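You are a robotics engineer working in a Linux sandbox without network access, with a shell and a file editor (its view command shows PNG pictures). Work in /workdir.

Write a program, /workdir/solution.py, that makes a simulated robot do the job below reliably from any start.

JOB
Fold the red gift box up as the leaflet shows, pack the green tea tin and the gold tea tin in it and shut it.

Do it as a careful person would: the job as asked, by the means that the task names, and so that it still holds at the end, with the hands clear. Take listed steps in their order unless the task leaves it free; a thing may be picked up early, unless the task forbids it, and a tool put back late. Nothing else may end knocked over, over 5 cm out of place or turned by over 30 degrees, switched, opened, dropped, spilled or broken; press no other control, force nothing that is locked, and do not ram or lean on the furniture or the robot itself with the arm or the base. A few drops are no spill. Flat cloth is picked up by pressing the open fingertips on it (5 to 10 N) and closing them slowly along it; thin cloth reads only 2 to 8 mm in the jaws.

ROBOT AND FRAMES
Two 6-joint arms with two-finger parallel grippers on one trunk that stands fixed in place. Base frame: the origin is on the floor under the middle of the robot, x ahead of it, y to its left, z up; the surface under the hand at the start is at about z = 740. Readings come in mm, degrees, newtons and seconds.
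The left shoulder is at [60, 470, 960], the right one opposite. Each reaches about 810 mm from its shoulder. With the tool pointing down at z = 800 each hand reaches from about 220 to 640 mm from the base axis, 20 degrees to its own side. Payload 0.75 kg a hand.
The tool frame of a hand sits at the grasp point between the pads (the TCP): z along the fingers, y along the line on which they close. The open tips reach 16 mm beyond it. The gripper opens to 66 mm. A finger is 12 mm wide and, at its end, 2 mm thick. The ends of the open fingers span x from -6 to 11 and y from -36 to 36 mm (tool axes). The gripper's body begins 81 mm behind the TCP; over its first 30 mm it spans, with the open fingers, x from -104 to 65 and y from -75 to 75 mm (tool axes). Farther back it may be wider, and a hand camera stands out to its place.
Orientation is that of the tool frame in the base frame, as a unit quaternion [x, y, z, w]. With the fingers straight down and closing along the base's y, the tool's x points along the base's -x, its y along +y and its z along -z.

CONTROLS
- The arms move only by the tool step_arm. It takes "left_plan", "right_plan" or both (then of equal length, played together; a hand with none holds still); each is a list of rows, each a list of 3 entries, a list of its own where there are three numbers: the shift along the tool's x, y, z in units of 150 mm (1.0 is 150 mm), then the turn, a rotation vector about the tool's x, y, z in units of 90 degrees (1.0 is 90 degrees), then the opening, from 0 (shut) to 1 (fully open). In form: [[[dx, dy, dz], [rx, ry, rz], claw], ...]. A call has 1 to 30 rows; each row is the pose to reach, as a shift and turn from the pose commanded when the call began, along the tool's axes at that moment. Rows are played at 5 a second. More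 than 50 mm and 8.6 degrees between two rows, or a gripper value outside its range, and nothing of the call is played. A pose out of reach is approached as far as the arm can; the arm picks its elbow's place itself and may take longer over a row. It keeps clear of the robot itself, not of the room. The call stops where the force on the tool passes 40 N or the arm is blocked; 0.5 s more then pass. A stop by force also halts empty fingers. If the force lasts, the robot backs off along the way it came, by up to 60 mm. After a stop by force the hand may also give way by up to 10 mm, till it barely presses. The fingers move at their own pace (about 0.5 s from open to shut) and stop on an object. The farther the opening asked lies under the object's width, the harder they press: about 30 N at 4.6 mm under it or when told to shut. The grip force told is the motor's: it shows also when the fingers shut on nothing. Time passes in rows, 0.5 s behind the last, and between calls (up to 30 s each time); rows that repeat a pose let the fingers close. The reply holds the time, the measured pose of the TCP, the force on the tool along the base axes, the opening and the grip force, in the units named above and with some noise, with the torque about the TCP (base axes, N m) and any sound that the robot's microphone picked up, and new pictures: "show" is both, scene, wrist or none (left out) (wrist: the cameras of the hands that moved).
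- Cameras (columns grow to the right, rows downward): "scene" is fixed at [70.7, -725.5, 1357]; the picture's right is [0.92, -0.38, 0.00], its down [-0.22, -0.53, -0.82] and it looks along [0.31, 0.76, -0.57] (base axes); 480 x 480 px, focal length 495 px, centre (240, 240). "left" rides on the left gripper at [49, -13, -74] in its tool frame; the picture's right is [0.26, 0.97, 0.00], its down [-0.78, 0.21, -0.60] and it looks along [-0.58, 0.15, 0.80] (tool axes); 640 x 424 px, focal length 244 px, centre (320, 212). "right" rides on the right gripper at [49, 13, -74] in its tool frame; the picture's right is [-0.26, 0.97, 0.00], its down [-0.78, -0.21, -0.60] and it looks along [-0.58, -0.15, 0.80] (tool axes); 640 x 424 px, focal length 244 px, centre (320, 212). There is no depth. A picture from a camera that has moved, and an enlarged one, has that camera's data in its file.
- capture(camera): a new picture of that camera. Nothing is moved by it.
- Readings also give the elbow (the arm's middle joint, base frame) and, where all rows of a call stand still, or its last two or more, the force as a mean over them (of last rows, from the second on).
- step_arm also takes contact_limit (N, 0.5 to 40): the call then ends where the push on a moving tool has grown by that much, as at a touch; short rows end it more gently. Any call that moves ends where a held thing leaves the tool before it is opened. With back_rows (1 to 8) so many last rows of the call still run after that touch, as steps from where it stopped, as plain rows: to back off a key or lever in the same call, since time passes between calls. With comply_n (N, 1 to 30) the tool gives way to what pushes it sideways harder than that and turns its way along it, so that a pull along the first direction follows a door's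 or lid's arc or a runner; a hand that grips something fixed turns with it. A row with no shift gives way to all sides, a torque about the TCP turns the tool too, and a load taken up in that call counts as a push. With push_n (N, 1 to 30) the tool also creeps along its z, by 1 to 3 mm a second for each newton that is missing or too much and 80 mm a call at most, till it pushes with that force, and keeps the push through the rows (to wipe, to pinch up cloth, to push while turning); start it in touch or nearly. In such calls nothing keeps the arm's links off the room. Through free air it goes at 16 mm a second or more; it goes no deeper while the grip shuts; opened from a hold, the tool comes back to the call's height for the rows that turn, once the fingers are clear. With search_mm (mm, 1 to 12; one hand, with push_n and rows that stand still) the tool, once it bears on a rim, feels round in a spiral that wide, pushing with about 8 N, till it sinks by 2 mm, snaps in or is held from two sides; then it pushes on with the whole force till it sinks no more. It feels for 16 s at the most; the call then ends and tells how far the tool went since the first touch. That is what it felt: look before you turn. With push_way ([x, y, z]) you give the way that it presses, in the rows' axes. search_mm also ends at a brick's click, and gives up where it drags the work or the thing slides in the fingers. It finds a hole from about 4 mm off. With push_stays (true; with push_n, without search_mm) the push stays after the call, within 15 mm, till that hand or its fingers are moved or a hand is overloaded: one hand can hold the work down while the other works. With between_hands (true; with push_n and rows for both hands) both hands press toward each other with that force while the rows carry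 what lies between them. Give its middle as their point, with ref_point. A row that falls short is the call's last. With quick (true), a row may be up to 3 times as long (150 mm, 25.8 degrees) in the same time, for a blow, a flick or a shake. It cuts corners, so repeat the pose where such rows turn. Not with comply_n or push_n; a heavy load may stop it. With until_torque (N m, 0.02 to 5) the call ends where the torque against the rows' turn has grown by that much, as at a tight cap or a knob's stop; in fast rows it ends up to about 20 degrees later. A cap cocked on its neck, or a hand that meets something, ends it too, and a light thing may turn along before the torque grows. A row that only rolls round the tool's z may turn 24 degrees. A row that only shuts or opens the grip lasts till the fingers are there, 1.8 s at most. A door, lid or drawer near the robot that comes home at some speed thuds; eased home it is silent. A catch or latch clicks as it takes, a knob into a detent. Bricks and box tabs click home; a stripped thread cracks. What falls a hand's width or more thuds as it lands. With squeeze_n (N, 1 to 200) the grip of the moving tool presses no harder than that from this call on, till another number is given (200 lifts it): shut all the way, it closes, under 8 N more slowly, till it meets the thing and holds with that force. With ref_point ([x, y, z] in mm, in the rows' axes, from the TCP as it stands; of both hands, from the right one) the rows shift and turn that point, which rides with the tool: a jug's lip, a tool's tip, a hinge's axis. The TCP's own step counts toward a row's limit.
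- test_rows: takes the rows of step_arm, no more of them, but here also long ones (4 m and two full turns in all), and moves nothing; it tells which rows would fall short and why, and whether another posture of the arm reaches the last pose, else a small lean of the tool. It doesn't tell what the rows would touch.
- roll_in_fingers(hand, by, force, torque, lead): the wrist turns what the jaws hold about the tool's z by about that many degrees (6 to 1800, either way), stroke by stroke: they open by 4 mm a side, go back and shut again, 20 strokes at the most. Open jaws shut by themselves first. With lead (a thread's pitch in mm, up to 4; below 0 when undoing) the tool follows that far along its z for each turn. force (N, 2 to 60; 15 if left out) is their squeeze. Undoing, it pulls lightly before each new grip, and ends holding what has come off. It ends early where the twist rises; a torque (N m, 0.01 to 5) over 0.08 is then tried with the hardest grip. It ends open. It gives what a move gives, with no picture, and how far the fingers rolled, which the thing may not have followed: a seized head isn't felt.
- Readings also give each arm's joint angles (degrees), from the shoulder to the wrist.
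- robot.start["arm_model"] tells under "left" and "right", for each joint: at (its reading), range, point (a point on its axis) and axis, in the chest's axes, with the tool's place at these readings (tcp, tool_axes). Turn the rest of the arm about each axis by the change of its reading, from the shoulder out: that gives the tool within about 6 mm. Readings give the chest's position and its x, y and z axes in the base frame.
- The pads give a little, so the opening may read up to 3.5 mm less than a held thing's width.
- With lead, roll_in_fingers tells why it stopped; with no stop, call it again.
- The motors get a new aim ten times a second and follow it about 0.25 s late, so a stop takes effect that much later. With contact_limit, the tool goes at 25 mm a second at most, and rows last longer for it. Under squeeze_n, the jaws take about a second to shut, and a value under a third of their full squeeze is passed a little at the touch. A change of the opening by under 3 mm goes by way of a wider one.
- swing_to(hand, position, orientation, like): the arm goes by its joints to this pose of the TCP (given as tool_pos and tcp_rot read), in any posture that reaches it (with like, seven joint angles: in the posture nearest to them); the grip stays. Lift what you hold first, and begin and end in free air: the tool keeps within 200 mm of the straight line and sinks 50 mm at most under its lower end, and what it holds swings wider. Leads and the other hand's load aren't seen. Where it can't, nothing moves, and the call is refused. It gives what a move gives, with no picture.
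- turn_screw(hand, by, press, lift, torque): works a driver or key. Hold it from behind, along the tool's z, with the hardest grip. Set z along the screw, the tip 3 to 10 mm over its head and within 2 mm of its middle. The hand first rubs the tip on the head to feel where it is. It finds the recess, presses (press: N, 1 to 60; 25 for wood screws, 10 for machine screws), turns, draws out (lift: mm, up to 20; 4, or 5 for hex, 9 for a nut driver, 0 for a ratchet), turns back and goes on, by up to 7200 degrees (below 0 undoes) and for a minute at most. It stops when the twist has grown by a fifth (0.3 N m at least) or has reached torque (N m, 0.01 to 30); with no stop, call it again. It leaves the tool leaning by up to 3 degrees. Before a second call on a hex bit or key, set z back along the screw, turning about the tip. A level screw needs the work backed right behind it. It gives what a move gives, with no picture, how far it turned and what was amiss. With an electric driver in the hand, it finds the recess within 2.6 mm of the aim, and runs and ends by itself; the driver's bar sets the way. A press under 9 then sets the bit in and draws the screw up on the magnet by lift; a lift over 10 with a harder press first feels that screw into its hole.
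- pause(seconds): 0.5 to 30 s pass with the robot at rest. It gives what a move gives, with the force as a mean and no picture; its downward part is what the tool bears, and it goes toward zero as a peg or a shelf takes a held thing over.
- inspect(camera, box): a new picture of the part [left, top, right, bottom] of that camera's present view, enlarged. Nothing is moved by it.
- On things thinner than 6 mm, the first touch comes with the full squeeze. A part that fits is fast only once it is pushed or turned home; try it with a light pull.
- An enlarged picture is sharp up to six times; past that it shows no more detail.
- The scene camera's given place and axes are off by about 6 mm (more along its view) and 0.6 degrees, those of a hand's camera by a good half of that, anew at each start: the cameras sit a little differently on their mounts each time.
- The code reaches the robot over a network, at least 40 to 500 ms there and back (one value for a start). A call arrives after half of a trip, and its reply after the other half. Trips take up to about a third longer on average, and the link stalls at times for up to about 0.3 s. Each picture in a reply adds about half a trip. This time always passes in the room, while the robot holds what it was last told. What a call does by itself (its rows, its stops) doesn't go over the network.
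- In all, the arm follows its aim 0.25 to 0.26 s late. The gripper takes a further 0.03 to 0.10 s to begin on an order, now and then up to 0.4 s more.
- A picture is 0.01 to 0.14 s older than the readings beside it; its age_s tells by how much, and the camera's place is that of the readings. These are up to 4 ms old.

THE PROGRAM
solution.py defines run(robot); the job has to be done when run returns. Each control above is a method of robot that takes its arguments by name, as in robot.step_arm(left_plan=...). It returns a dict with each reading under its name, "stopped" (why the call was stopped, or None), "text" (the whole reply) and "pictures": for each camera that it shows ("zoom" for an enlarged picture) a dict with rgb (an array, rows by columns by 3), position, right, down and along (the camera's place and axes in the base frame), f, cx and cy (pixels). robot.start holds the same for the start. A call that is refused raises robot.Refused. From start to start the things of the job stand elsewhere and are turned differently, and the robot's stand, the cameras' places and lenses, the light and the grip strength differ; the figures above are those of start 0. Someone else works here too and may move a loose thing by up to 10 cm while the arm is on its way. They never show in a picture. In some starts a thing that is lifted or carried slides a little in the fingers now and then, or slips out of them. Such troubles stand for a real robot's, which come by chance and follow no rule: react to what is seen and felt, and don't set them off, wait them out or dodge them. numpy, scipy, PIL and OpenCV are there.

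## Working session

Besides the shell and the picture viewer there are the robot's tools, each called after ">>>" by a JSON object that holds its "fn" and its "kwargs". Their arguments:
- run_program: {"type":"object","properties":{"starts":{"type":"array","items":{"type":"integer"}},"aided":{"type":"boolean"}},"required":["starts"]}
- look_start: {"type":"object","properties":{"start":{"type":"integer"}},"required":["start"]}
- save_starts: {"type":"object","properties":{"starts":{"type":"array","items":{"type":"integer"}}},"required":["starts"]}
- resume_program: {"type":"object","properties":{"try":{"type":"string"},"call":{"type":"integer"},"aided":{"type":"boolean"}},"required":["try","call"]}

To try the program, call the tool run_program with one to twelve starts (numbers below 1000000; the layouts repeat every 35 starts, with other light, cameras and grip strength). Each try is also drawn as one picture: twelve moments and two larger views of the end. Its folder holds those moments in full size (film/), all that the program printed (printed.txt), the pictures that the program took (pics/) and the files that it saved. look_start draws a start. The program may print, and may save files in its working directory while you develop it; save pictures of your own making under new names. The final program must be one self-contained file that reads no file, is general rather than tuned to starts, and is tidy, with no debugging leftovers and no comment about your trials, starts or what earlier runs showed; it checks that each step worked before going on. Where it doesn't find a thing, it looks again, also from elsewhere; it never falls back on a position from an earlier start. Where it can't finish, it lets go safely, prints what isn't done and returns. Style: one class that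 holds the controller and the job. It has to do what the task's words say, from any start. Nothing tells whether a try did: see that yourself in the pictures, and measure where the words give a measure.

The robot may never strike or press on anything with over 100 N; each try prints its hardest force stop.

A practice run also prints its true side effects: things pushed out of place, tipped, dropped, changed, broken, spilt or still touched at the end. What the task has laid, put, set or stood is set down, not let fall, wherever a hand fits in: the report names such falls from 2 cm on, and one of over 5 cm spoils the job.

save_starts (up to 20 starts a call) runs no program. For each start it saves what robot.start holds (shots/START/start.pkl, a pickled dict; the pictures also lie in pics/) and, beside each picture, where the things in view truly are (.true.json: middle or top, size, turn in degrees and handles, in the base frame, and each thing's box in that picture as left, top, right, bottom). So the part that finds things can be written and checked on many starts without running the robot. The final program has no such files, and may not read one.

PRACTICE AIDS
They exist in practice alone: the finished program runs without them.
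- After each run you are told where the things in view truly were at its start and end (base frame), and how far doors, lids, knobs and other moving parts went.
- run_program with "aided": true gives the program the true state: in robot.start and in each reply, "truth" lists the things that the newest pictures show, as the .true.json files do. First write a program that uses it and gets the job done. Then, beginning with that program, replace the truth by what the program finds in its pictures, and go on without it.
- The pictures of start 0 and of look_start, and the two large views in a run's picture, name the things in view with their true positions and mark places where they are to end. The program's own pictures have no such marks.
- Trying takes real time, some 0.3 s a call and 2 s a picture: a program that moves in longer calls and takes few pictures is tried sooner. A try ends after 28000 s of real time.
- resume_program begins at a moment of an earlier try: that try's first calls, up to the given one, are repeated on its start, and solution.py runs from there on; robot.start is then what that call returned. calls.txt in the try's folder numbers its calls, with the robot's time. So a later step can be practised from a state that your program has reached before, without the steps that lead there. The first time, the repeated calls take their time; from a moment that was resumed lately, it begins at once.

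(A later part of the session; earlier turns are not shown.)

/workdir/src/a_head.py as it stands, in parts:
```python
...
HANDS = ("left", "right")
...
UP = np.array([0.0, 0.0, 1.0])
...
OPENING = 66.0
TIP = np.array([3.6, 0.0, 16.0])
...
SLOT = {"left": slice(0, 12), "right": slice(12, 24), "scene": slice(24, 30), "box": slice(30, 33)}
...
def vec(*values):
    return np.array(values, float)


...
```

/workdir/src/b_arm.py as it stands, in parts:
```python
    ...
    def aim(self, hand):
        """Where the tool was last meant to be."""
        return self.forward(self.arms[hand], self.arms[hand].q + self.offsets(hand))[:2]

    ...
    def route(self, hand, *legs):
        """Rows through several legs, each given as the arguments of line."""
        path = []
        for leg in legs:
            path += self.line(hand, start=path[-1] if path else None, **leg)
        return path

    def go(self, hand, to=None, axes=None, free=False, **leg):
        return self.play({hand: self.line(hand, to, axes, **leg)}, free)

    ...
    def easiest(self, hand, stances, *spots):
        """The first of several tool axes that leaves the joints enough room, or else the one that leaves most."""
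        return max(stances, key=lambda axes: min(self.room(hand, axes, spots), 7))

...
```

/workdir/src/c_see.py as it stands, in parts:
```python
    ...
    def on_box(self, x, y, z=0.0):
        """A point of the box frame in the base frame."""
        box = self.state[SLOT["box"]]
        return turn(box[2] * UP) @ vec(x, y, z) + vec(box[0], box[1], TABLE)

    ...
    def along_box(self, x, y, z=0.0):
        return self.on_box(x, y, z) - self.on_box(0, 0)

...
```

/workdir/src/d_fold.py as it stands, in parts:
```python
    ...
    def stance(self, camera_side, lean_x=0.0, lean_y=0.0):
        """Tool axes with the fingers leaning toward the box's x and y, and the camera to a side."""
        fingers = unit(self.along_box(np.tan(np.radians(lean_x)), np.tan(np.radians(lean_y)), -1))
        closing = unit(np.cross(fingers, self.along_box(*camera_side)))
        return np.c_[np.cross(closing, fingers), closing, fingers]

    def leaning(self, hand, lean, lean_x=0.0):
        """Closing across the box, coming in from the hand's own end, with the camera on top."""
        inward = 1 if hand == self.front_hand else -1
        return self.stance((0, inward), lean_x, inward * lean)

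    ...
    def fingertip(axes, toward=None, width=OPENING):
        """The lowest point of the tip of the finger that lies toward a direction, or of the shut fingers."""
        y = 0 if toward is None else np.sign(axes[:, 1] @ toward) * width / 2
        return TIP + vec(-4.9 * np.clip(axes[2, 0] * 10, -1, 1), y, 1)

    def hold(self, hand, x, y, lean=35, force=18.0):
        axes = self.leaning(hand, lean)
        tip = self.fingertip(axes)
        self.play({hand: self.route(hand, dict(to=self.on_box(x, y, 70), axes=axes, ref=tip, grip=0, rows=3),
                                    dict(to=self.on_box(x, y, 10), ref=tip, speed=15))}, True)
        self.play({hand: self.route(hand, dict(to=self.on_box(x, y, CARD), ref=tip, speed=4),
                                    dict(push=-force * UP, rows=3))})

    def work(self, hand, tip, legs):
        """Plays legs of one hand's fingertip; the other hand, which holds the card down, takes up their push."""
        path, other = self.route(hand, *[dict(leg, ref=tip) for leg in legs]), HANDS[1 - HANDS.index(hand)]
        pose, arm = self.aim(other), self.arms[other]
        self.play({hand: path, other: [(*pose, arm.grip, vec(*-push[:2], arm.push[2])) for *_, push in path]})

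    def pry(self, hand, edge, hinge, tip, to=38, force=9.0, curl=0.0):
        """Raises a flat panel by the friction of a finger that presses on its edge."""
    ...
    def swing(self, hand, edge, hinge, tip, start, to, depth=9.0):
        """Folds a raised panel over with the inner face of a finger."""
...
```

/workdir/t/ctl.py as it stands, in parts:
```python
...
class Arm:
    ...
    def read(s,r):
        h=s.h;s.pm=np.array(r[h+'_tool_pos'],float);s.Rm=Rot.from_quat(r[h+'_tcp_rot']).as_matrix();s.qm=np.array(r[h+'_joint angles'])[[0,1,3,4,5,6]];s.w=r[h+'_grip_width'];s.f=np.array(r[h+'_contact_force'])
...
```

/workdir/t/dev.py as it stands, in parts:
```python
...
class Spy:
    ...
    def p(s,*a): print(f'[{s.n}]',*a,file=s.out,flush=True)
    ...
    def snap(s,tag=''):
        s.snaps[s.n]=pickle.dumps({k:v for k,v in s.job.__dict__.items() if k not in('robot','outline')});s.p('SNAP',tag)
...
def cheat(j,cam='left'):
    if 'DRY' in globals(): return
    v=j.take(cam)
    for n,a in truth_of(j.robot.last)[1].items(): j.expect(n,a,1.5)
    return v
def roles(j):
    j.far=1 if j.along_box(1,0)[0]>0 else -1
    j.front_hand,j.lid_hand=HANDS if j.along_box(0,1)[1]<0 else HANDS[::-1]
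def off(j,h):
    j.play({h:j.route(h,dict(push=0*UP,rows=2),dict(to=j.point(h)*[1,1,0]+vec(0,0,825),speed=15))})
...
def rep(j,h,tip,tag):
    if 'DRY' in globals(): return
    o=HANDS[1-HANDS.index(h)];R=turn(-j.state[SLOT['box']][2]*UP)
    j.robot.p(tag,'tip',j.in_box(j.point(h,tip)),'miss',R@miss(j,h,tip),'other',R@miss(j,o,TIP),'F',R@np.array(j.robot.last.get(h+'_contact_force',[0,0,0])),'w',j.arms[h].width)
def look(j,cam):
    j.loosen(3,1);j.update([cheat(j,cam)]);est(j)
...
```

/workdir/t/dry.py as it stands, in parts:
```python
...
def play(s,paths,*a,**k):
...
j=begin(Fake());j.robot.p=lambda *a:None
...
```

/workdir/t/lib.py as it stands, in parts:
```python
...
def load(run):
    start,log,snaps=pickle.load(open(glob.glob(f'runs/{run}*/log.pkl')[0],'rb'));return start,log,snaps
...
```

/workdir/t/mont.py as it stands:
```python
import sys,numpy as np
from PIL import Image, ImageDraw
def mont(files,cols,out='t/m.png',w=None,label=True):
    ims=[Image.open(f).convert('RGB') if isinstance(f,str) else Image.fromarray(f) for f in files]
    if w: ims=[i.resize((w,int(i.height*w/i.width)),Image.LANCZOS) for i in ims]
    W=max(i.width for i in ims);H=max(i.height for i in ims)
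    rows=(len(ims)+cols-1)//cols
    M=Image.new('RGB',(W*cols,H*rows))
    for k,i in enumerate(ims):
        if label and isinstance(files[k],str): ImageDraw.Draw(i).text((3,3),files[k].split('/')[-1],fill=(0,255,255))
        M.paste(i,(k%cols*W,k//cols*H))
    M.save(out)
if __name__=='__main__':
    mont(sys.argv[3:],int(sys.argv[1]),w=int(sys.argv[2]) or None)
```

```bash
cd /workdir && cat t/r1.py t/x19.py t/x17.py t/build.py t/dry.py t/w.py t/o.sh t/lib.py
```

```text
def rows_of(j,keys,step=5.):
    """keys: front, top, inner, radius, lean, gap (<-50: shut), push_y, push_z"""
    def spot(k):
        P=j.on_panel('inner',0,-141.4-k[3],front=k[0],top=k[1],inner=k[2]);P[2]=max(P[2],TABLE+3);return P
    def width(k): return k[5]
    def row(k,w):
        A=j.stance((-j.far,0),0,k[4]);tip=j.fingertip(A,j.along_box(0,1),w)
        return (spot(k)-A@tip,A,w/66,j.along_box(0,k[6],k[7])),tip
    keys=np.array(keys,float);out=[];w=j.arms[j.front_hand].grip*66
    for a,b in zip(keys,keys[1:]):
        n=int(max(norm(spot(a)-spot(b))/step,abs(a[4]-b[4])/4,abs(width(a)-width(b))/10))+1
        for t in np.arange(1,n+1)/n:
            k=a+(b-a)*t
            if abs(width(k)-w)>3.1: w=width(k)
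            out.append(row(k,w)[0])
    return out,row(k,w)[1]
def both(j,h,path):
    o=HANDS[1-HANDS.index(h)];pose,arm=j.aim(o),j.arms[o]
    j.play({h:path,o:[(*pose,arm.grip,vec(*-push[:2],arm.push[2])) for *_,push in path]})
def roll(j,stages):
    F=j.front_hand
    A=j.stance((-j.far,0),0,36);tip=j.fingertip(A)
    j.play({F:j.route(F,dict(to=j.on_box(0,-208,50),axes=A,ref=tip,grip=0),dict(to=j.on_box(0,-203,10),ref=tip,speed=12))},True)
    j.play({F:j.route(F,dict(to=j.on_box(0,-200,3),ref=tip,speed=4),dict(to=j.on_box(0,-186,3),ref=tip,speed=5))});rep(j,F,tip,'under')
    K=[(0,3,4,44,36,0,0,0),(6,9,14,44,36,0,1,1),(25,12,14,39,42,0,1,1),(45,12,12,37,45,54,1,1),(60,12,10,37,45,54,1,1),(75,12,10,37,45,54,1,1),(90,14,10,37,45,54,1,0),
       (90,33,22,38,45,57,1,-2),(90,60,30,36,36,56,1,-3),(90,75,45,35,20,43,1,-3),(90,80,68,34,0,31,1,-2)]
    for a,b in stages:
        path,tip=rows_of(j,K[a:b+1]);both(j,F,path);rep(j,F,tip,'roll');cheat(j,F)
        if b==6:j.robot.snap()
    j.robot.snap()
def rows_of(j,keys,step=5.):
    """keys: front, top, inner, radius, lean, gap (<-50: shut), push_y, push_z"""
    def spot(k):
        P=j.on_panel('inner',0,-141.4-k[3],front=k[0],top=k[1],inner=k[2]);P[2]=max(P[2],TABLE+3);return P
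    def width(k): return k[5]
    def row(k,w):
        A=j.stance((-j.far,0),0,k[4]);tip=j.fingertip(A,j.along_box(0,1),w)
        return (spot(k)-A@tip,A,w/66,j.along_box(0,k[6],k[7])),tip
    keys=np.array(keys,float);out=[];w=j.arms[j.front_hand].grip*66
    for a,b in zip(keys,keys[1:]):
        n=int(max(norm(spot(a)-spot(b))/step,abs(a[4]-b[4])/4,abs(width(a)-width(b))/10))+1
        for t in np.arange(1,n+1)/n:
            k=a+(b-a)*t
            if abs(width(k)-w)>3.1: w=width(k)
            out.append(row(k,w)[0])
    return out,row(k,w)[1]
def both(j,h,path):
    o=HANDS[1-HANDS.index(h)];pose,arm=j.aim(o),j.arms[o]
    j.play({h:path,o:[(*pose,arm.grip,vec(*-push[:2],arm.push[2])) for *_,push in path]})
def roll(j,stages):
    F=j.front_hand
    A=j.stance((-j.far,0),0,36);tip=j.fingertip(A)
    j.play({F:j.route(F,dict(to=j.on_box(0,-208,50),axes=A,ref=tip,grip=0),dict(to=j.on_box(0,-203,10),ref=tip,speed=12))},True)
    j.play({F:j.route(F,dict(to=j.on_box(0,-200,3),ref=tip,speed=4),dict(to=j.on_box(0,-186,3),ref=tip,speed=5))});rep(j,F,tip,'under')
    K=[(0,3,4,44,36,0,0,0),(6,9,14,44,36,0,1,1),(25,12,14,39,42,0,1,1),(45,12,12,37,45,54,1,1),(60,12,10,37,45,54,1,1),(75,12,10,37,45,54,1,1),(90,14,10,37,45,54,1,0),
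       (90,33,22,38,45,57,1,-2),(90,60,30,36,36,56,1,-3),(90,75,45,35,20,43,1,-3),(90,80,68,34,0,31,1,-2)]
    for a,b in stages:
        path,tip=rows_of(j,K[a:b+1]);both(j,F,path);rep(j,F,tip,'roll');cheat(j,F)
        if b==6:j.robot.snap()
    j.robot.snap()
def experiment(j):
    roles(j);F,L=j.front_hand,j.lid_hand
    j.go(L,j.on_box(0,34,15),push=0*UP,rows=3);j.hold(L,0,44,30,22)
    roll(j,((0,8),(8,9),(9,10)))
    st=lambda a:j.stance((-j.far,0),0,a)
    j.play({F:j.route(F,dict(to=j.on_box(0,-72,24),axes=st(-5),rows=2,push=-2*UP))});rep(j,F,TIP,'pre')
    j.play({F:j.route(F,dict(grip=0,rows=5))});rep(j,F,TIP,'shut');cheat(j,F);j.robot.snap()
    for k in range(3):
        j.play({F:j.route(F,dict(to=j.on_box(0,-76,24),axes=st(12),rows=5))});rep(j,F,TIP,'rock');cheat(j,F)
        j.play({F:j.route(F,dict(axes=st(-5),rows=5))});rep(j,F,TIP,'back')
        if j.arms[F].width<10.5: break
    cheat(j,F)
    j.play({F:j.route(F,dict(grip=.5,rows=3,push=0*UP),dict(to=j.on_box(0,-78,100)))});cheat(j,F)
def rows_of(j,keys,step=5.):
    """keys: front, top, inner, radius, lean, width, push_y, push_z"""
    def row(k,w):
        A=j.stance((-j.far,0),0,k[4]);tip=j.fingertip(A,j.along_box(0,1),w)
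        P=j.on_panel('inner',0,-141.4-k[3],front=k[0],top=k[1],inner=k[2]);P[2]=max(P[2],TABLE+3)
        return P,(P-A@tip,A,w/66,j.along_box(0,k[6],k[7])),tip
    keys=np.array(keys,float);out=[];w=j.arms[j.front_hand].grip*66
    for a,b in zip(keys,keys[1:]):
        n=int(max(norm(row(a,0)[0]-row(b,0)[0])/step,abs(a[4]-b[4])/4,abs(a[5]-b[5])/12))+1
        for t in np.arange(1,n+1)/n:
            k=a+(b-a)*t
            if abs(k[5]-w)>3.2: w=k[5]
            out.append(row(k,w)[1])
    return out,row(k,w)[2]
def both(j,h,path):
    o=HANDS[1-HANDS.index(h)];pose,arm=j.aim(o),j.arms[o]
    j.play({h:path,o:[(*pose,arm.grip,vec(*-push[:2],arm.push[2])) for *_,push in path]})
def roll(j,stages):
    F=j.front_hand
    A=j.stance((-j.far,0),0,36);tip=j.fingertip(A)
    j.play({F:j.route(F,dict(to=j.on_box(0,-208,50),axes=A,ref=tip,grip=0),dict(to=j.on_box(0,-203,10),ref=tip,speed=12))},True)
    j.play({F:j.route(F,dict(to=j.on_box(0,-200,3),ref=tip,speed=4),dict(to=j.on_box(0,-186,3),ref=tip,speed=5))});rep(j,F,tip,'under')
    K=[(0,3,4,44,36,0,0,0),(6,9,16,44,36,0,1,1),(25,13,24,42,42,0,1,1),(45,15,25,38,42,0,1,1),(62,15,22,35,42,0,1,1),(80,15,20,35,42,0,1,0),(80,15,20,35,42,60,1,0),
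       (82,32,30,35,42,56,0,-3),(84,44,35,35,42,51,0,-5),(85,52,44,35,38,49,0,-6),(86,64,60,35,25,41,0,-8),(88,78,74,35,10,26,0,-7),(90,90,90,35,0,6,0,-5)]
    for a,b in stages:
        path,tip=rows_of(j,K[a:b+1]);both(j,F,path);rep(j,F,tip,'roll');cheat(j,F)
        if b==6:j.robot.snap()
    j.play({F:j.route(F,dict(grip=.5,rows=3,push=0*UP),dict(to=j.on_box(0,-78,100)))});cheat(j,F)
def experiment(j):
    roles(j);F,L=j.front_hand,j.lid_hand;j.hold(L,0,-36,40)
    for s in(j.far,-j.far):
        j.fold_side(s)
        if 'DRY' in globals(): j.expect('side'+'+-'[s<0],90,1)
        j.look(F);assert j.angle('side'+'+-'[s<0])>80
    j.go(L,j.on_box(0,-30,20),push=0*UP,rows=3);j.hold(L,0,20,30);j.robot.snap()
    for s in(j.far,-j.far): j.fold_ear(F,s,-1)
    off(j,L);j.go(L,j.on_box(0,60,90));j.look(L);j.hold(F,0,10,22)
    for s in(j.far,-j.far): j.fold_ear(L,s,1)
    off(j,F);j.go(F,j.on_box(0,-70,90));j.hold(L,0,34,22,20);j.look(F);j.robot.snap()
    for s in(j.far,-j.far): j.right_side(F,s)
    A=j.stance((-j.far,0),0,6);o=j.along_box(0,-1);tip=j.fingertip(A,o)
    j.play({F:j.route(F,dict(to=j.on_box(0,-198,80),axes=A,ref=tip,grip=1),dict(to=j.on_box(0,-198,25),ref=tip))},True)
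    j.look(F)
    j.pry(F,j.on_box(0,-193.3),j.on_box(0,-138),tip,55,8,0);cheat(j,F);j.robot.snap()
    roll(j,((0,6),(6,9),(9,10),(10,11),(11,12)))
# build.py EXPERIMENT [RUN CALL]
import sys,glob,pickle,base64,zlib
src=''.join(open(f).read() for f in sorted(glob.glob('src/[a-y]_*.py')))
res=None
if len(sys.argv)>2:
    snaps=pickle.load(open(glob.glob(f'runs/{sys.argv[2]}*/log.pkl')[0],'rb'))[2];n=int(sys.argv[3]) if len(sys.argv)>3 else max(snaps)
    res=(n,base64.b64encode(zlib.compress(snaps[n])).decode());print('resume',glob.glob(f'runs/{sys.argv[2]}*')[0],n)
open('solution.py','w').write(src+open('t/dev.py').read()+f'RESUME={res!r}\n'+open(f't/{sys.argv[1]}.py').read())
# dry.py : runs solution.py without the simulator (perfect tracking, no pictures)
import sys
src=open('solution.py').read();exec(src)
class Fake:
    Refused=Exception;start=None
    def __getattr__(s,n): return lambda **k:{'text':'','stopped':None}
def send(s,commands):
    for h in commands: s.arms[h].read_q=s.arms[h].q.copy();s.arms[h].width=66*s.arms[h].grip;s.arms[h].read_pose=s.forward(s.arms[h],s.arms[h].q)[:2]
    ROWS.append(len(next(iter(commands.values()))));return True
SEEN={};ROWS=[];exec(open('t/hand.py').read());play0=GiftBoxJob.play
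def play(s,paths,*a,**k):
    import inspect
    worst={};q5=99;el=999
    for n in range(max(map(len,paths.values()))):
        Ps=[]
        for h in HANDS:
            r=paths[h][min(n,len(paths[h])-1)] if h in paths else (*s.aim(h),s.arms[h].grip)
            c,P=clearance(s,h,*r[:3]);Ps.append(P)
            for key,d in c.items(): worst[(h[0],)+key]=min(worst.get((h[0],)+key,99),d)
        from scipy.spatial import cKDTree
        worst['hands',]=min(worst.get(('hands',),99),cKDTree(Ps[0]).query(Ps[1])[0].min()-8)
    for h in paths:
        Q=s.joint_path(h,paths[h])
        if Q: q5=min(q5,np.abs(np.array(Q)[:,4]).min());el=min(el,np.array(Q)[:,2].min())
    bad={' '.join(k):round(d) for k,d in worst.items() if d<(3 if k[-1]=='finger' else 6)}
    bad={k:v for k,v in bad.items() if SEEN.get(k)!=v};SEEN.update(bad)
    if bad or q5<15 or el<35 or '-v' in sys.argv: print([f'{f.function}:{f.lineno}' for f in inspect.stack()[1:4] if f.function not in('<module>','work','go')],f'q5={q5:.0f} el={el:.0f}',bad)
    return play0(s,paths,*a,**k)
GiftBoxJob.play=play
GiftBoxJob.send=send;GiftBoxJob.take=lambda s,n:SimpleNamespace(name=n,matches=999,slack=0);GiftBoxJob.update=lambda s,*a,**k:999;GiftBoxJob.note=lambda s,r:None
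DRY=True
j=begin(Fake());j.robot.p=lambda *a:None
try: experiment(j);print('dry ok',len(ROWS),'calls',sum(ROWS)/5+len(ROWS),'s')
except Exception:
    import traceback;t=traceback.extract_tb(sys.exc_info()[2]);L=src.split('\n');print('DRY FAIL',sys.exc_info()[1]);[print('  ',f.name,L[f.lineno-1].strip()[:150]) for f in t[1:]];sys.exit(1)
# w.py RUN COLS WIDTH [12l 13s | l | all]
import sys,pickle,glob,cv2;sys.path.insert(0,'t');from mont import mont
L=pickle.load(open(glob.glob(f'runs/{sys.argv[1]}*/log.pkl')[0],'rb'))[1];ims=[]
for n,c,p,*_ in L:
    if {f'{n}{c[0]}',str(n),'all',c[0]}&set(sys.argv[4:]):
        im=p['rgb'].copy();cv2.putText(im,f'{n}{c[0]}',(3,22),0,.8,(0,255,255),2);ims.append(im)
mont(ims,int(sys.argv[2]),w=int(sys.argv[3]) or None)
d=$(ls -d runs/* | tail -1); echo $d; cat $d/out.txt | tail -${1:-60}; date +%H:%M
import glob,sys,json
for f in sorted(glob.glob('src/[a-y]_*.py')): pass
exec(''.join(open(f).read() for f in sorted(glob.glob('src/[a-y]_*.py')))+open('t/dev.py').read())
sys.path.insert(0,'t');from mont import mont
def offline(s):
    st=pickle.load(open(f'shots/{s}/start.pkl','rb')) if isinstance(s,int) else s
    return GiftBoxJob(SimpleNamespace(start=st,p=print))
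def overlay(j,view,state=None):
    im=np.ascontiguousarray(view.picture['rgb']).copy();cam=j.camera(view,state);P,d=project(cam,j.outline_points(j.box_frames(state))[0])
    for p in P[d>10][::2]:
        if abs(p).max()<2000: cv2.circle(im,(int(round(p[0])),int(round(p[1]))),0,(0,255,255),-1)
    return im
def load(run):
    start,log,snaps=pickle.load(open(glob.glob(f'runs/{run}*/log.pkl')[0],'rb'));return start,log,snaps
def job_at(snaps,n):
    j=GiftBoxJob.__new__(GiftBoxJob);j.__dict__.update(pickle.loads(snaps[n]));j.outline=j.outline_samples();j.robot=SimpleNamespace(p=print);return j
```

```bash
cd /workdir && ls runs | tail -5; ls runs/037_start4; ls t; cat runs/037_start4/out.txt | tail -30; cat runs/037_start4/printed.txt | tail; cat t/hand.py; cat shots/4/*scene*.true.json 2>/dev/null | head -c 3000; ls shots/4 shots/4/pics
```

```text
033_start4
034_start4
035_start4
036_start4
037_start4
calls.txt
film
film.png
log.pkl
out.txt
pics
printed.txt
solution.py
a.py
avg.npy
base.py
build.py
cal.pkl
cal.py
cal2.py
ctl.py
dev.py
dry.py
e1.py
e2.py
e3.py
geo.py
hand.py
kin.py
lib.py
m.png
mont.py
o.sh
plot.py
poses.pkl
q.py
r1.py
truth0.pkl
v.py
vis.py
w.py
x1.py
x10.py
x11.py
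x12.py
x13.py
x14.py
x15.py
x16.py
x17.py
x18.py
x19.py
x2.py
x3.py
x4.py
x5.py
x5b.py
x6.py
x7.py
x8.py
x9.py
[75] under tip [   0.9 -186.3    2.1] miss [ 0.9 -0.3 -0.9] other [-1.  -1.7  1.1] F [ 8.4 -6.9  5.4] w 0.0
[77] roll tip [ -0.7 -37.8  61.5] miss [-0.7  2.   2.2] other [-0.9 -1.6  1.1] F [ 5.9 -5.3  5.9] w 54.2
[78]    T [426.0, 27.0, -180.0, 0] s+=92 s-=92 fe+=90 be+=94 be-=91 front=88 top=68 inner=22
[79] roll tip [ -0.2 -40.3  41.1] miss [-0.2  3.8  1.1] other [-0.9 -1.6  1.1] F [ 8.9 -5.7  6. ] w 46.0
[80]    T [426.0, 27.0, -180.0, 0] s+=91 s-=91 fe+=90 be+=94 be-=91 front=87 top=94 inner=23
[81] roll tip [  0.7 -48.4  29.4] miss [0.7 7.4 1.9] other [-0.9 -1.6  1.1] F [ 7.7 -5.8  4.9] w 33.8
[82]    T [426.0, 27.0, -180.0, 0] s+=91 s-=91 fe+=90 be+=94 be-=91 front=88 top=92 inner=47
[82] SNAP 
[83] pre tip [  0.3 -68.1  24.7] miss [0.3 3.9 0.7] other [-0.9 -1.6  1.1] F [ 9.6 -7.9  4.9] w 33.6
[84] shut tip [  0.2 -69.7  24.6] miss [0.2 2.3 0.6] other [-1.  -1.5  1.1] F [ 8.3 -8.4  4.4] w 20.2
[85]    T [426.0, 27.0, -180.0, 0] s+=91 s-=91 fe+=90 be+=94 be-=91 front=90 top=86 inner=76
[85] SNAP 
[86] rock tip [  0.3 -73.5  25.8] miss [0.3 2.5 1.8] other [-1.  -1.5  1.1] F [-10.1  12.7  -2.1] w 11.6
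[87]    T [426.0, 27.0, -180.0, 0] s+=91 s-=91 fe+=90 be+=94 be-=91 front=90 top=67 inner=110
[88] back tip [ -0.  -75.   24.6] miss [-0.   1.   0.6] other [-1.1 -1.3  1.1] F [ 11.7 -12.2   7.9] w 8.5
[89]    T [426.0, 27.0, -180.0, 0] s+=91 s-=91 fe+=90 be+=94 be-=91 front=90 top=75 inner=105
[91]    T [426.0, 27.0, -180.0, 0] s+=91 s-=91 fe+=90 be+=94 be-=91 front=90 top=75 inner=104
[91] SNAP end
def hand_points(width,flip):
    P=[]
    for s in(1,-1):
        for z,x0,x1,y0,y1 in[(17,-1.3,8.5,0,2),(7,-5,11.5,0,6),(-5,-10,15,0,11.5),(-18,-15,19,0,17),(-30,-20,22,0,22),(-42,-24,26,1,24),(-55,-28,30,2,26),(-68,-22,22,4,26)]:
            P+=[(x,s*(width/2+y),z,0 if z>-20 else 1) for x in np.linspace(x0,x1,4) for y in(y0,y1)]
    for (x0,x1,y0,y1,z0,z1,k) in[(-38,27,-78,78,-105,-80,2),(45,64,-13*flip-8,-13*flip+8,-98,-75,3),(-62,-38,-15,15,-135,-118,4),(-40,40,-35,35,-200,-105,5)]:
        P+=[(x,y,z,k) for x in np.linspace(x0,x1,int((x1-x0)/12)+2) for y in np.linspace(y0,y1,int((y1-y0)/10)+2) for z in np.linspace(z0,z1,3)]
    ring=[(-99,-96),(-106,-99),(-112,-103),(-121,-125),(-78,-144),(-62,-110),(-80,-103)]
    P+=[(x,y,z,4) for x,z in ring for y in np.linspace(-30,30,7)]
    return np.array(P,float)
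PART=['tip','finger','rail','cam','stalk','wrist']
def clearance(j,h,at,ax,grip):
    H=hand_points(66*grip,SIDE_OF[h]);P=at+H[:,:3]@ax.T;out={}
    far=H[:,3]>0
    k=np.argmin(np.where(far,P[:,2],1e9));out['table',PART[int(H[k,3])]]=P[k,2]-TABLE
    for n,(A,t) in j.box_frames().items():
        L=(P-t)@A;c=np.array(PANELS[n][3]);lo,hi=c.min(0),c.max(0)
        d=np.linalg.norm(np.c_[np.maximum(np.maximum(lo-L[:,:2],L[:,:2]-hi),0),np.maximum(abs(L[:,2])-1.4,0)],axis=1)
        for part in range(1,6):
            m=H[:,3]==part;out[n,PART[part]]=d[m].min()
    return out,P
shots/4:
pics
start.pkl

shots/4/pics:
000_left.json
000_left.png
000_left.true.json
000_right.json
000_right.png
000_right.true.json
000_scene.json
000_scene.png
000_scene.true.json
```

```bash
cd /workdir && python3 -c "
import json
for x in json.load(open('shots/4/pics/000_scene.true.json')): print(json.dumps(x)[:420])
"; ls start0 start0/pics; python3 t/w.py 037 3 500 85l 87l 91l; ls *.png t/*.png 2>/dev/null
```

```text
"time_s"
"things"
start0:
pics

start0/pics:
000_left.json
000_left.png
000_right.json
000_right.png
000_scene.json
000_scene.png
t/m.png
```

View /workdir/runs/037_start4/film.png

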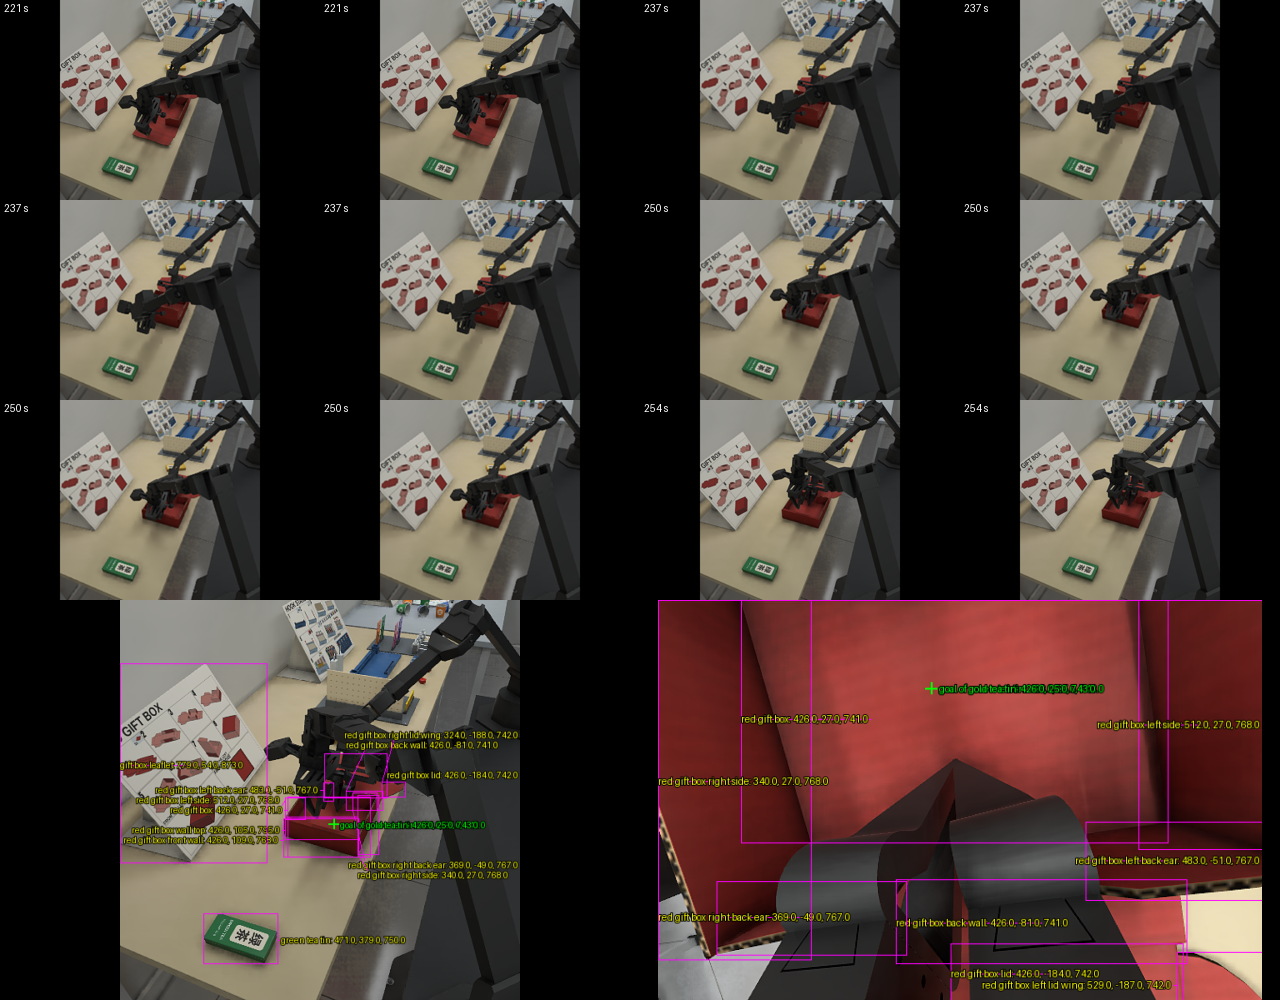

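```bash
cd /workdir && python3 -c "
import pickle,json
s,log,snaps=pickle.load(open('runs/037_start4/log.pkl','rb'))
for x in log[-1][3]: print(json.dumps(x)[:520])
print(sorted(snaps))
"; tail -12 runs/037_start4/calls.txt | cut -c1-200; python3 -c "
import json
for x in json.load(open('shots/4/pics/000_scene.true.json'))['things']: 
    if 'tin' in x['name'] or 'leaf' in x['name']: print(json.dumps(x)[:520])
"
```

```text
{"name": "red gift box", "centre": [426.0, 27.0, 741.0], "size": [173.0, 163.0, 3.0], "yaw": -180.0, "tilt": 0, "foot_top_z": [740.0, 743.0]}
{"name": "green tea tin", "centre": [471.0, 379.0, 750.0], "size": [56.0, 120.0, 20.0], "yaw": 92.0, "tilt": 0, "foot_top_z": [740.0, 760.0]}
{"name": "red gift box inside", "top": [426.0, 25.0, 743.0], "size": [146.0, 126.0], "yaw": -180.0}
{"name": "gold tea tin", "centre": [509.0, -359.0, 750.0], "size": [56.0, 120.0, 20.0], "yaw": -59.0, "tilt": 0, "foot_top_z": [740.0, 760.0]}
{"name": "red gift box wall top", "centre": [426.0, 105.0, 795.0], "moves": "turns", "axis": [1.0, 0.0, 0.0], "pivot": [426.0, 109.0, 794.0], "now": 75.2, "shut_open": [90.0, 0.0]}
{"name": "red gift box back wall", "centre": [426.0, -81.0, 741.0], "moves": "turns", "axis": [-1.0, 0.0, 0.0], "pivot": [426.0, -55.0, 741.0], "now": 0.1, "shut_open": [90.0, 0.0]}
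{"name": "red gift box left back ear", "centre": [483.0, -51.0, 767.0], "handles": [[460.0, -50.0, 756.0]], "moves": "turns", "axis": [0.02, 0.0, -1.0], "pivot": [512.0, -51.0, 769.0], "now": 90.8, "shut_open": [90.0, 0.0]}
{"name": "red gift box right back ear", "centre": [369.0, -49.0, 767.0], "handles": [[392.0, -47.0, 763.0]], "moves": "turns", "axis": [0.02, 0.0, 1.0], "pivot": [340.0, -51.0, 769.0], "now": 94.2, "shut_open": [90.0, 0.0]}
{"name": "red gift box inner wall", "centre": [426.0, 102.0, 770.0], "handles": [[426.0, 101.0, 752.0]], "moves": "turns", "axis": [1.0, 0.0, 0.0], "pivot": [426.0, 102.0, 796.0], "now": 103.8, "shut_open": [90.0, 0.0]}
{"name": "red gift box front wall", "centre": [426.0, 109.0, 768.0], "moves": "turns", "axis": [1.0, 0.0, 0.0], "pivot": [426.0, 109.0, 741.0], "now": 89.7, "shut_open": [90.0, 0.0]}
{"name": "red gift box left side", "centre": [512.0, 27.0, 768.0], "moves": "turns", "axis": [0.0, -1.0, 0.0], "pivot": [512.0, 27.0, 741.0], "now": 91.3, "shut_open": [90.0, 0.0]}
{"name": "red gift box right side", "centre": [340.0, 27.0, 768.0], "moves": "turns", "axis": [0.0, 1.0, 0.0], "pivot": [339.0, 27.0, 741.0], "now": 91.2, "shut_open": [90.0, 0.0]}
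{"name": "red gift box right front ear", "centre": [369.0, 105.0, 767.0], "handles": [[392.0, 106.0, 763.0]], "moves": "turns", "axis": [-0.02, 0.0, -1.0], "pivot": [340.0, 105.0, 769.0], "now": 89.6, "shut_open": [90.0, 0.0]}
{"name": "red gift box lid", "centre": [426.0, -184.0, 742.0], "moves": "turns", "axis": [-1.0, 0.0, 0.0], "pivot": [426.0, -108.0, 742.0], "now": -0.1, "shut_open": [90.0, 0.0]}
{"name": "red gift box left lid wing", "centre": [529.0, -187.0, 742.0], "handles": [[545.0, -200.0, 742.0]], "moves": "turns", "axis": [0.0, -1.0, 0.0], "pivot": [508.0, -184.0, 742.0], "now": 0.0, "shut_open": [90.0, 0.0]}
{"name": "red gift box right lid wing", "centre": [324.0, -188.0, 742.0], "handles": [[307.0, -200.0, 742.0]], "moves": "turns", "axis": [0.0, 1.0, 0.0], "pivot": [344.0, -184.0, 742.0], "now": 0.0, "shut_open": [90.0, 0.0]}
[82, 85, 91]
80 243.0 s capture
81 244.9 s step_arm
82 245.0 s capture
83 246.1 s step_arm
84 247.9 s step_arm
85 248.0 s capture
86 249.7 s step_arm
87 249.8 s capture
88 251.5 s step_arm
89 251.5 s capture
90 253.6 s step_arm
91 253.7 s capture
{"name": "green tea tin", "centre": [471.0, 379.0, 750.0], "size": [56.0, 120.0, 20.0], "yaw": 92.0, "tilt": 0, "foot_top_z": [740.0, 760.0], "box": [100, 376, 189, 436]}
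{"name": "gold tea tin", "centre": [509.0, -359.0, 750.0], "size": [56.0, 120.0, 20.0], "yaw": -59.0, "tilt": 0, "foot_top_z": [740.0, 760.0], "box": [258, 157, 303, 172]}
```

```bash
cd /workdir && ls runs/001*/pics runs/002*/pics | head -40; ls /workdir
```

```text
runs/002_start7/pics:
000_left.json
000_left.png
000_right.json
000_right.png
000_scene.json
000_scene.png
001_zoom.json
001_zoom.png
002_zoom.json
002_zoom.png
003_zoom.json
003_zoom.png
004_zoom.json
004_zoom.png
005_zoom.json
005_zoom.png
out.txt
pics
runs
shots
solution.py
src
start0
tls: cannot access 'runs/001*/pics': No such file or directory
```

```bash
cd /workdir && python3 t/mont.py 5 300 runs/002_start7/pics/00[1-5]_zoom.png; ls runs | head; ls pics | head
```

```text
002_start7
004_start9
005_start4
006_start4
007_start4
007_start5
008_start4
009_start4
010_start4
011_start4
```

View /workdir/t/m.png

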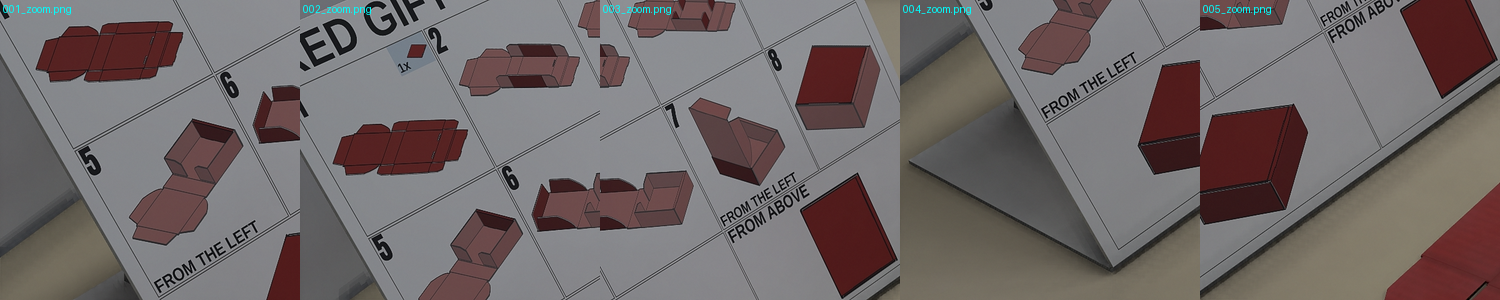

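```bash
cd /workdir && cat > t/x20.py <<'EOF'
def both(j,h,path):
    o=HANDS[1-HANDS.index(h)];pose,arm=j.aim(o),j.arms[o]
    j.play({h:path,o:[(*pose,arm.grip,vec(*-push[:2],arm.push[2])) for *_,push in path]})
def experiment(j):
    roles(j);F,L=j.front_hand,j.lid_hand
    st=lambda a:j.stance((-j.far,0),0,a)
    A=st(0)
    j.play({F:j.route(F,dict(to=j.on_box(0,-77,70),axes=A,grip=0,rows=4))},True)
    j.play({F:j.route(F,dict(to=j.on_box(0,-77,57),speed=4),dict(push=-14*UP,rows=4),dict(rows=4))});rep(j,F,TIP,'press')
    j.robot.p(j.robot.last['text'][-900:]);j.robot.p([k for k in j.robot.last]);cheat(j,F)
    j.play({F:j.route(F,dict(push=0*UP,rows=2),dict(to=j.on_box(0,-78,80),grip=.5))});cheat(j,F);j.robot.snap()
    off(j,L);j.go(L,j.on_box(0,150,110))
    j.play({F:j.route(F,dict(to=j.on_box(0,-78,28),speed=12),dict(grip=0,rows=5))});rep(j,F,TIP,'pinch');cheat(j,F)
    d=vec(400,135,0)-j.on_box(0,0,-740)
    j.go(F,j.on_box(0,-78,29)+d,speed=15);j.state[SLOT['box']][:2]+=d[:2]
    j.play({F:j.route(F,dict(grip=.5,rows=4),dict(to=j.on_box(0,-78,100)))});j.look(F);j.look(L);j.robot.snap()
EOF
python3 t/build.py x20 037 91 && python3 t/dry.py
```

```text
resume runs/037_start4 91
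['experiment:786'] q5=68 el=66 {'r back ear- finger': 2}
DRY FAIL 'function' object is not subscriptable
   experiment j.robot.p(j.robot.last['text'][-900:]);j.robot.p([k for k in j.robot.last]);cheat(j,F)
```

>>> {"fn": "resume_program", "kwargs": {"try": "037_start4", "call": 91, "aided": true}}

```text
start 4: the program ran to its end; ended at 272 s after 13 calls; force stops 0; side effects: none; picture: runs/038_start4/film.png
truly, at the start (base frame, mm): red gift box middle [423.0, 35.0, 741.0], turned 180.0 degrees; green tea tin middle [471.0, 379.0, 750.0], turned 92.0 degrees; red gift box inside top [423.0, 33.0, 743.0], turned 180.0 degrees; gold tea tin middle [509.0, -359.0, 750.0], turned -59.0 degrees; red gift box right back ear middle [310.0, -73.0, 741.0], turned to 0.0 degrees (shut 90.0, open 0.0); red gift box wall top middle [423.0, 173.0, 741.0], turned to -0.0 degrees (shut 90.0, open 0.0); red gift box inner wall middle [424.0, 202.0, 741.0], turned to -0.0 degrees (shut 90.0, open 0.0); red gift box right lid wing middle [320.0, -180.0, 741.0], turned to 0.0 degrees (shut 90.0, open 0.0); red gift box front wall middle [423.0, 143.0, 741.0], turned to -0.0 degrees (shut 90.0, open 0.0); red gift box right front ear middle [310.0, 142.0, 741.0], turned to -0.0 degrees (shut 90.0, open 0.0); red gift box back wall middle [423.0, -74.0, 741.0], turned to -0.0 degrees (shut 90.0, open 0.0); red gift box lid middle [423.0, -177.0, 741.0], turned to 0.0 degrees (shut 90.0, open 0.0); red gift box right side middle [310.0, 35.0, 741.0], turned to -0.0 degrees (shut 90.0, open 0.0); red gift box left front ear middle [536.0, 142.0, 741.0], turned to -0.0 degrees (shut 90.0, open 0.0); red gift box lid flap middle [422.0, -275.0, 741.0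], turned to 0.0 degrees (shut 90.0, open 0.0); red gift box left lid wing middle [525.0, -180.0, 741.0], turned to 0.0 degrees (shut 90.0, open 0.0)
truly, at the end (base frame, mm): red gift box middle [398.0, 136.0, 742.0], turned -180.0 degrees; green tea tin middle [471.0, 379.0, 750.0], turned 92.0 degrees; red gift box inside top [398.0, 134.0, 743.0], turned -180.0 degrees; gold tea tin middle [509.0, -359.0, 750.0], turned -59.0 degrees; red gift box wall top middle [398.0, 214.0, 795.0], turned to 83.0 degrees (shut 90.0, open 0.0); red gift box inner wall middle [398.0, 210.0, 769.0], turned to 96.1 degrees (shut 90.0, open 0.0); red gift box front wall middle [398.0, 217.0, 768.0], turned to 89.5 degrees (shut 90.0, open 0.0); red gift box lid flap middle [400.0, -174.0, 742.0], turned to 0.0 degrees (shut 90.0, open 0.0); red gift box lid middle [399.0, -76.0, 741.0], turned to 0.2 degrees (shut 90.0, open 0.0); red gift box left side middle [484.0, 136.0, 768.0], turned to 91.4 degrees (shut 90.0, open 0.0); red gift box right side middle [313.0, 135.0, 768.0], turned to 91.4 degrees (shut 90.0, open 0.0); red gift box left lid wing middle [502.0, -79.0, 742.0], turned to 0.0 degrees (shut 90.0, open 0.0); red gift box right lid wing middle [297.0, -80.0, 742.0], turned to 0.0 degrees (shut 90.0, open 0.0); red gift box left back ear middle [455.0, 58.0, 767.0], turned to 90.6 degrees (shut 90.0, open 0.0); red gift box right back ear middle [342.0, 59.0, 767.0], turned to 94.0 degrees (shut 90.0, open 0.0); red gift box back wall middle [399.0, 27.0, 742.0], turned to -0.3 degrees (shut 90.0, open 0.0)
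truly, parts that move: red gift box right back ear turns from 90 (shut) to 0 (open) degrees: 0 at the start, 0 to 94.3 on the way, 94 at the end; red gift box wall top turns from 90 (shut) to 0 (open) degrees: -0 at the start, -0 to 97.8 on the way, 83 at the end; red gift box inner wall turns from 90 (shut) to 0 (open) degrees: -0 at the start, -0 to 109.2 on the way, 96.1 at the end; red gift box right lid wing turns from 90 (shut) to 0 (open) degrees: 0 at the start, 0 to 0 on the way, 0 at the end; red gift box front wall turns from 90 (shut) to 0 (open) degrees: -0 at the start, -0 to 90.4 on the way, 89.5 at the end; red gift box right front ear turns from 90 (shut) to 0 (open) degrees: -0 at the start, -0 to 90 on the way, 89.6 at the end; red gift box back wall turns from 90 (shut) to 0 (open) degrees: -0 at the start, -1.1 to 0.2 on the way, -0.3 at the end; red gift box lid turns from 90 (shut) to 0 (open) degrees: 0 at the start, -0.2 to 0.2 on the way, 0.2 at the end
```

```bash
cd /workdir && sh t/o.sh
```

```text
runs/038_start4
[93]   > heard: click, click
[93] press tip [ -1.3 -77.1  58. ] miss [-1.3 -0.1  1. ] other [-1.4 -1.6  0.9] F [-0.3  0.1 18.4] w 0.0
[93] clock: 257.9
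left_tool_pos: [432.6, 108.4, 812.2]
left_tcp_rot: [0.023, 1.0, 0.018, 0.007]
left_contact_force: [0.3, -0.1, 18.4]
left_mean force: [0.73, -0.69, 18.75]
left_ft_torque: [0.11, 0.18, 0.02]
left_grip_width: 0.0
left_grasp_force: 22.2
left_joint angles: [44.9, 43.4, 0.0, 71.3, -2.2, 66.1, 43.2]
left_elbow: [235.5, 293.9, 1136.1]
right_tool_pos: [428.3, -20.2, 757.5]
right_tcp_rot: [0.703, 0.662, 0.184, -0.182]
right_contact_force: [1.9, 2.3, 18.4]
right_mean force: [1.81, 1.87, 19.24]
right_ft_torque: [0.11, 0.15, 0.07]
right_grip_width: 0.0
right_grasp_force: 21.3
right_joint angles: [43.8, 49.1, 0.0, 78.0, 36.4, 36.0, 110.6]
right_elbow: [248.5, -289.0, 1112.3]
left joints allow a turn about the tool's z of: [210.0, -130.0]
chest position: [-0.5, -0.1, 959.9]
chest axes: [[1.0, 0.0, 0.0005], [0.0, 1.0, 0.0], [-0.0005, 0.0, 1.0]]
heard: click, click
[93] ['stopped', 'text', 'clock', 'left_tool_pos', 'left_tcp_rot', 'left_contact_force', 'left_mean force', 'left_ft_torque', 'left_grip_width', 'left_grasp_force', 'left_joint angles', 'left_elbow', 'right_tool_pos', 'right_tcp_rot', 'right_contact_force', 'right_mean force', 'right_ft_torque', 'right_grip_width', 'right_grasp_force', 'right_joint angles', 'right_elbow', "left joints allow a turn about the tool's z of", 'chest position', 'chest axes', 'heard', 'truth', 'pictures']
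[94]    T [426.0, 27.0, -180.0, 0] s+=91 s-=91 fe+=90 be+=94 be-=91 front=90 top=80 inner=99
[96]    T [426.0, 27.0, -180.0, 0] s+=91 s-=91 fe+=90 be+=94 be-=91 front=90 top=83 inner=96
[96] SNAP 
[99] pinch tip [ -1.1 -79.6  25.3] miss [-1.1 -1.6 -2.7] other [-1.4 -1.4  3. ] F [ 2.8 -3.7  6.1] w 8.4
[100]    T [426.0, 32.0, -180.0, 0] s+=91 s-=91 fe+=90 be+=94 be-=91 front=90 top=84 inner=97
[103]    T [398.0, 136.0, -180.0, 0] s+=91 s-=91 fe+=90 be+=94 be-=91 front=90 top=83 inner=96
[103]    E [398.5 133.9 179.7] s+=91 s-=92 fe+=90 fe-=92 be+=94 be-=91 front=90 top=83 inner=96
[104]    T [398.0, 136.0, -180.0, 0] s+=91 s-=91 fe+=90 be+=94 be-=91 front=90 top=83 inner=96
[104]    E [400.9 133.6 179.7] s+=91 s-=91 fe+=90 fe-=92 be+=94 be-=91 front=90 top=83 inner=96
[104] SNAP 
[104] SNAP end
19:05
```

```bash
cd /workdir
cat > t/x21.py <<'EOF'
def fold_wing(j,side,to,wait):
    hand,y,out=j.lid_hand,230,j.along_box(side,0)
    axes=j.easiest(hand,[j.leaning(hand,lean,-4*side) for lean in (36,32,40,28,43)],j.on_box(100*side,y),j.on_box(35*side,y,20))
    tip=j.fingertip(axes,out)
    j.play({hand:j.route(hand,dict(to=j.on_box(133*side,y,75),axes=axes,ref=tip,grip=1),dict(to=j.on_box(133*side,y,25),ref=tip))},True)
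    j.look(hand)
    j.pry(hand,j.on_box(126.6*side,y),j.on_box(82.2*side,y),tip,42)
    j.look(hand)
    tip,y=j.fingertip(axes,out,OPENING/2),y+10
    j.go(hand,j.on_box(136*side,y,35),ref=tip,grip=.5,rows=2)
    j.swing(hand,j.on_box(126.6*side,y),j.on_box(82.2*side,y),tip,10,to)
    j.work(hand,tip,[dict(push=j.along_box(-4*side,0,-8),rows=3)]);cheat(j,hand)
    if wait: j.robot.pause(seconds=wait)
    j.work(hand,tip,[dict(to=j.on_box(x*side,y,z),push=0*UP,speed=10) for x,z in((60,31),(72,39),(92,44),(94,75))]);cheat(j,hand)
def fold_flap(j,to,wait):
    hand,out=j.lid_hand,j.along_box(0,1)
    axes=j.stance((-j.far,0),0,-8);tip=j.fingertip(axes,out)
    j.play({hand:j.route(hand,dict(to=j.on_box(0,339,80),axes=axes,ref=tip,grip=1),dict(to=j.on_box(0,339,25),ref=tip))},True)
    j.look(hand)
    j.pry(hand,j.on_box(0,332.7),j.on_box(0,287.7),tip,42);j.look(hand)
    axes=j.stance((-j.far,0),0,-22);tip=j.fingertip(axes,out,33)
    j.go(hand,j.on_box(0,342,35),axes,ref=tip,grip=.5,rows=2)
    j.swing(hand,j.on_box(0,332.7),j.on_box(0,287.7),tip,10,to)
    j.work(hand,tip,[dict(push=j.along_box(0,-4,-8),rows=3)]);cheat(j,hand)
    if wait: j.robot.pause(seconds=wait)
    j.work(hand,tip,[dict(to=j.on_box(0,287.7+x,z),push=0*UP,speed=10) for x,z in((-22,31),(-10,39),(10,44),(12,75))]);cheat(j,hand)
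def experiment(j):
    roles(j);F,L=j.front_hand,j.lid_hand
    j.go(L,j.on_box(0,300,110))
    j.go(F,j.on_box(0,100,110),j.leaning(F,40),grip=0)
    j.hold(F,0,226,40)
    fold_wing(j,j.far,150,0);j.robot.snap()
    fold_wing(j,-j.far,150,12);j.robot.snap()
    j.go(L,j.on_box(0,320,90))
    j.go(F,j.on_box(0,220,20),push=0*UP,rows=3);j.hold(F,0,195,40)
    fold_flap(j,160,12)
EOF
python3 t/build.py x21 038 104 && python3 t/dry.py
```

```text
resume runs/038_start4 104
['hold:613', 'experiment:809'] q5=36 el=62 {'l back ear+ stalk': 2, 'l back ear- stalk': 0}
['swing:647', 'fold_wing:789'] q5=36 el=62 {'hands': 2}
['fold_wing:792', 'experiment:810'] q5=36 el=62 {'hands': 5}
['swing:647', 'fold_wing:789'] q5=20 el=62 {'hands': 2}
['fold_wing:792', 'experiment:811'] q5=23 el=62 {'hands': 5}
['experiment:813'] q5=36 el=63 {'l back ear+ stalk': 0, 'l back ear- stalk': 1}
dry ok 26 calls 85.6 s
```

```bash
cd /workdir && sed -i 's/j.hold(F,0,226,40)/j.hold(F,0,226,33)/; s/j.hold(F,0,195,40)/j.hold(F,0,195,30)/; s/j.leaning(F,40)/j.leaning(F,33)/' t/x21.py && python3 t/build.py x21 038 104 && python3 t/dry.py
```

```text
resume runs/038_start4 104
['hold:613', 'experiment:809'] q5=42 el=55 {'l back ear+ stalk': 0, 'l back ear- stalk': 1}
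['swing:647', 'fold_wing:789'] q5=40 el=55 {'hands': 0}
['fold_wing:792', 'experiment:810'] q5=41 el=55 {'hands': 4}
['fold_wing:783', 'experiment:811'] q5=20 el=92 {'hands': 0}
['fold_wing:792', 'experiment:811'] q5=23 el=55 {'hands': 4}
['experiment:813'] q5=42 el=56 {'l back ear+ stalk': 1, 'l back ear- stalk': 0}
['swing:647', 'fold_flap:801'] q5=32 el=63 {'hands': 3}
dry ok 26 calls 85.6 s
```

```bash
cd /workdir && python3 - <<'EOF'
s=open('src/d_fold.py').read()
s=s.replace('''    def hold(self, hand, x, y, lean=35, force=18.0):
        axes = self.leaning(hand, lean)
''','''    def hold(self, hand, x, y, lean=35, force=18.0):
        axes = self.leaning(hand, lean) if np.isscalar(lean) else lean
''')
open('src/d_fold.py','w').write(s)
s=open('t/x21.py').read()
s=s.replace("j.go(F,j.on_box(0,100,110),j.leaning(F,33),grip=0)","H=j.stance((-j.far,0),0,33);j.go(F,j.on_box(0,100,110),H,grip=0)").replace("j.hold(F,0,226,33)","j.hold(F,0,224,H)").replace("j.hold(F,0,195,30)","j.hold(F,0,205,H)")
open('t/x21.py','w').write(s)
EOF
python3 t/build.py x21 038 104 && python3 t/dry.py
```

```text
resume runs/038_start4 104
['fold_wing:783', 'experiment:810'] q5=44 el=75 {'hands': 2}
['swing:647', 'fold_wing:789'] q5=40 el=55 {'hands': 3}
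['fold_wing:792', 'experiment:810'] q5=41 el=55 {'hands': 4}
['fold_wing:783', 'experiment:811'] q5=20 el=92 {'hands': -1}
['swing:647', 'fold_wing:789'] q5=20 el=55 {'hands': 2}
['fold_wing:792', 'experiment:811'] q5=23 el=55 {'hands': 4}
['hold:615', 'experiment:813'] q5=40 el=62 {'l back ear+ rail': 5, 'l back ear- rail': 1}
['swing:647', 'fold_flap:801'] q5=32 el=62 {'hands': -7}
['fold_flap:804', 'experiment:814'] q5=36 el=62 {'hands': -3}
dry ok 26 calls 84.0 s
```

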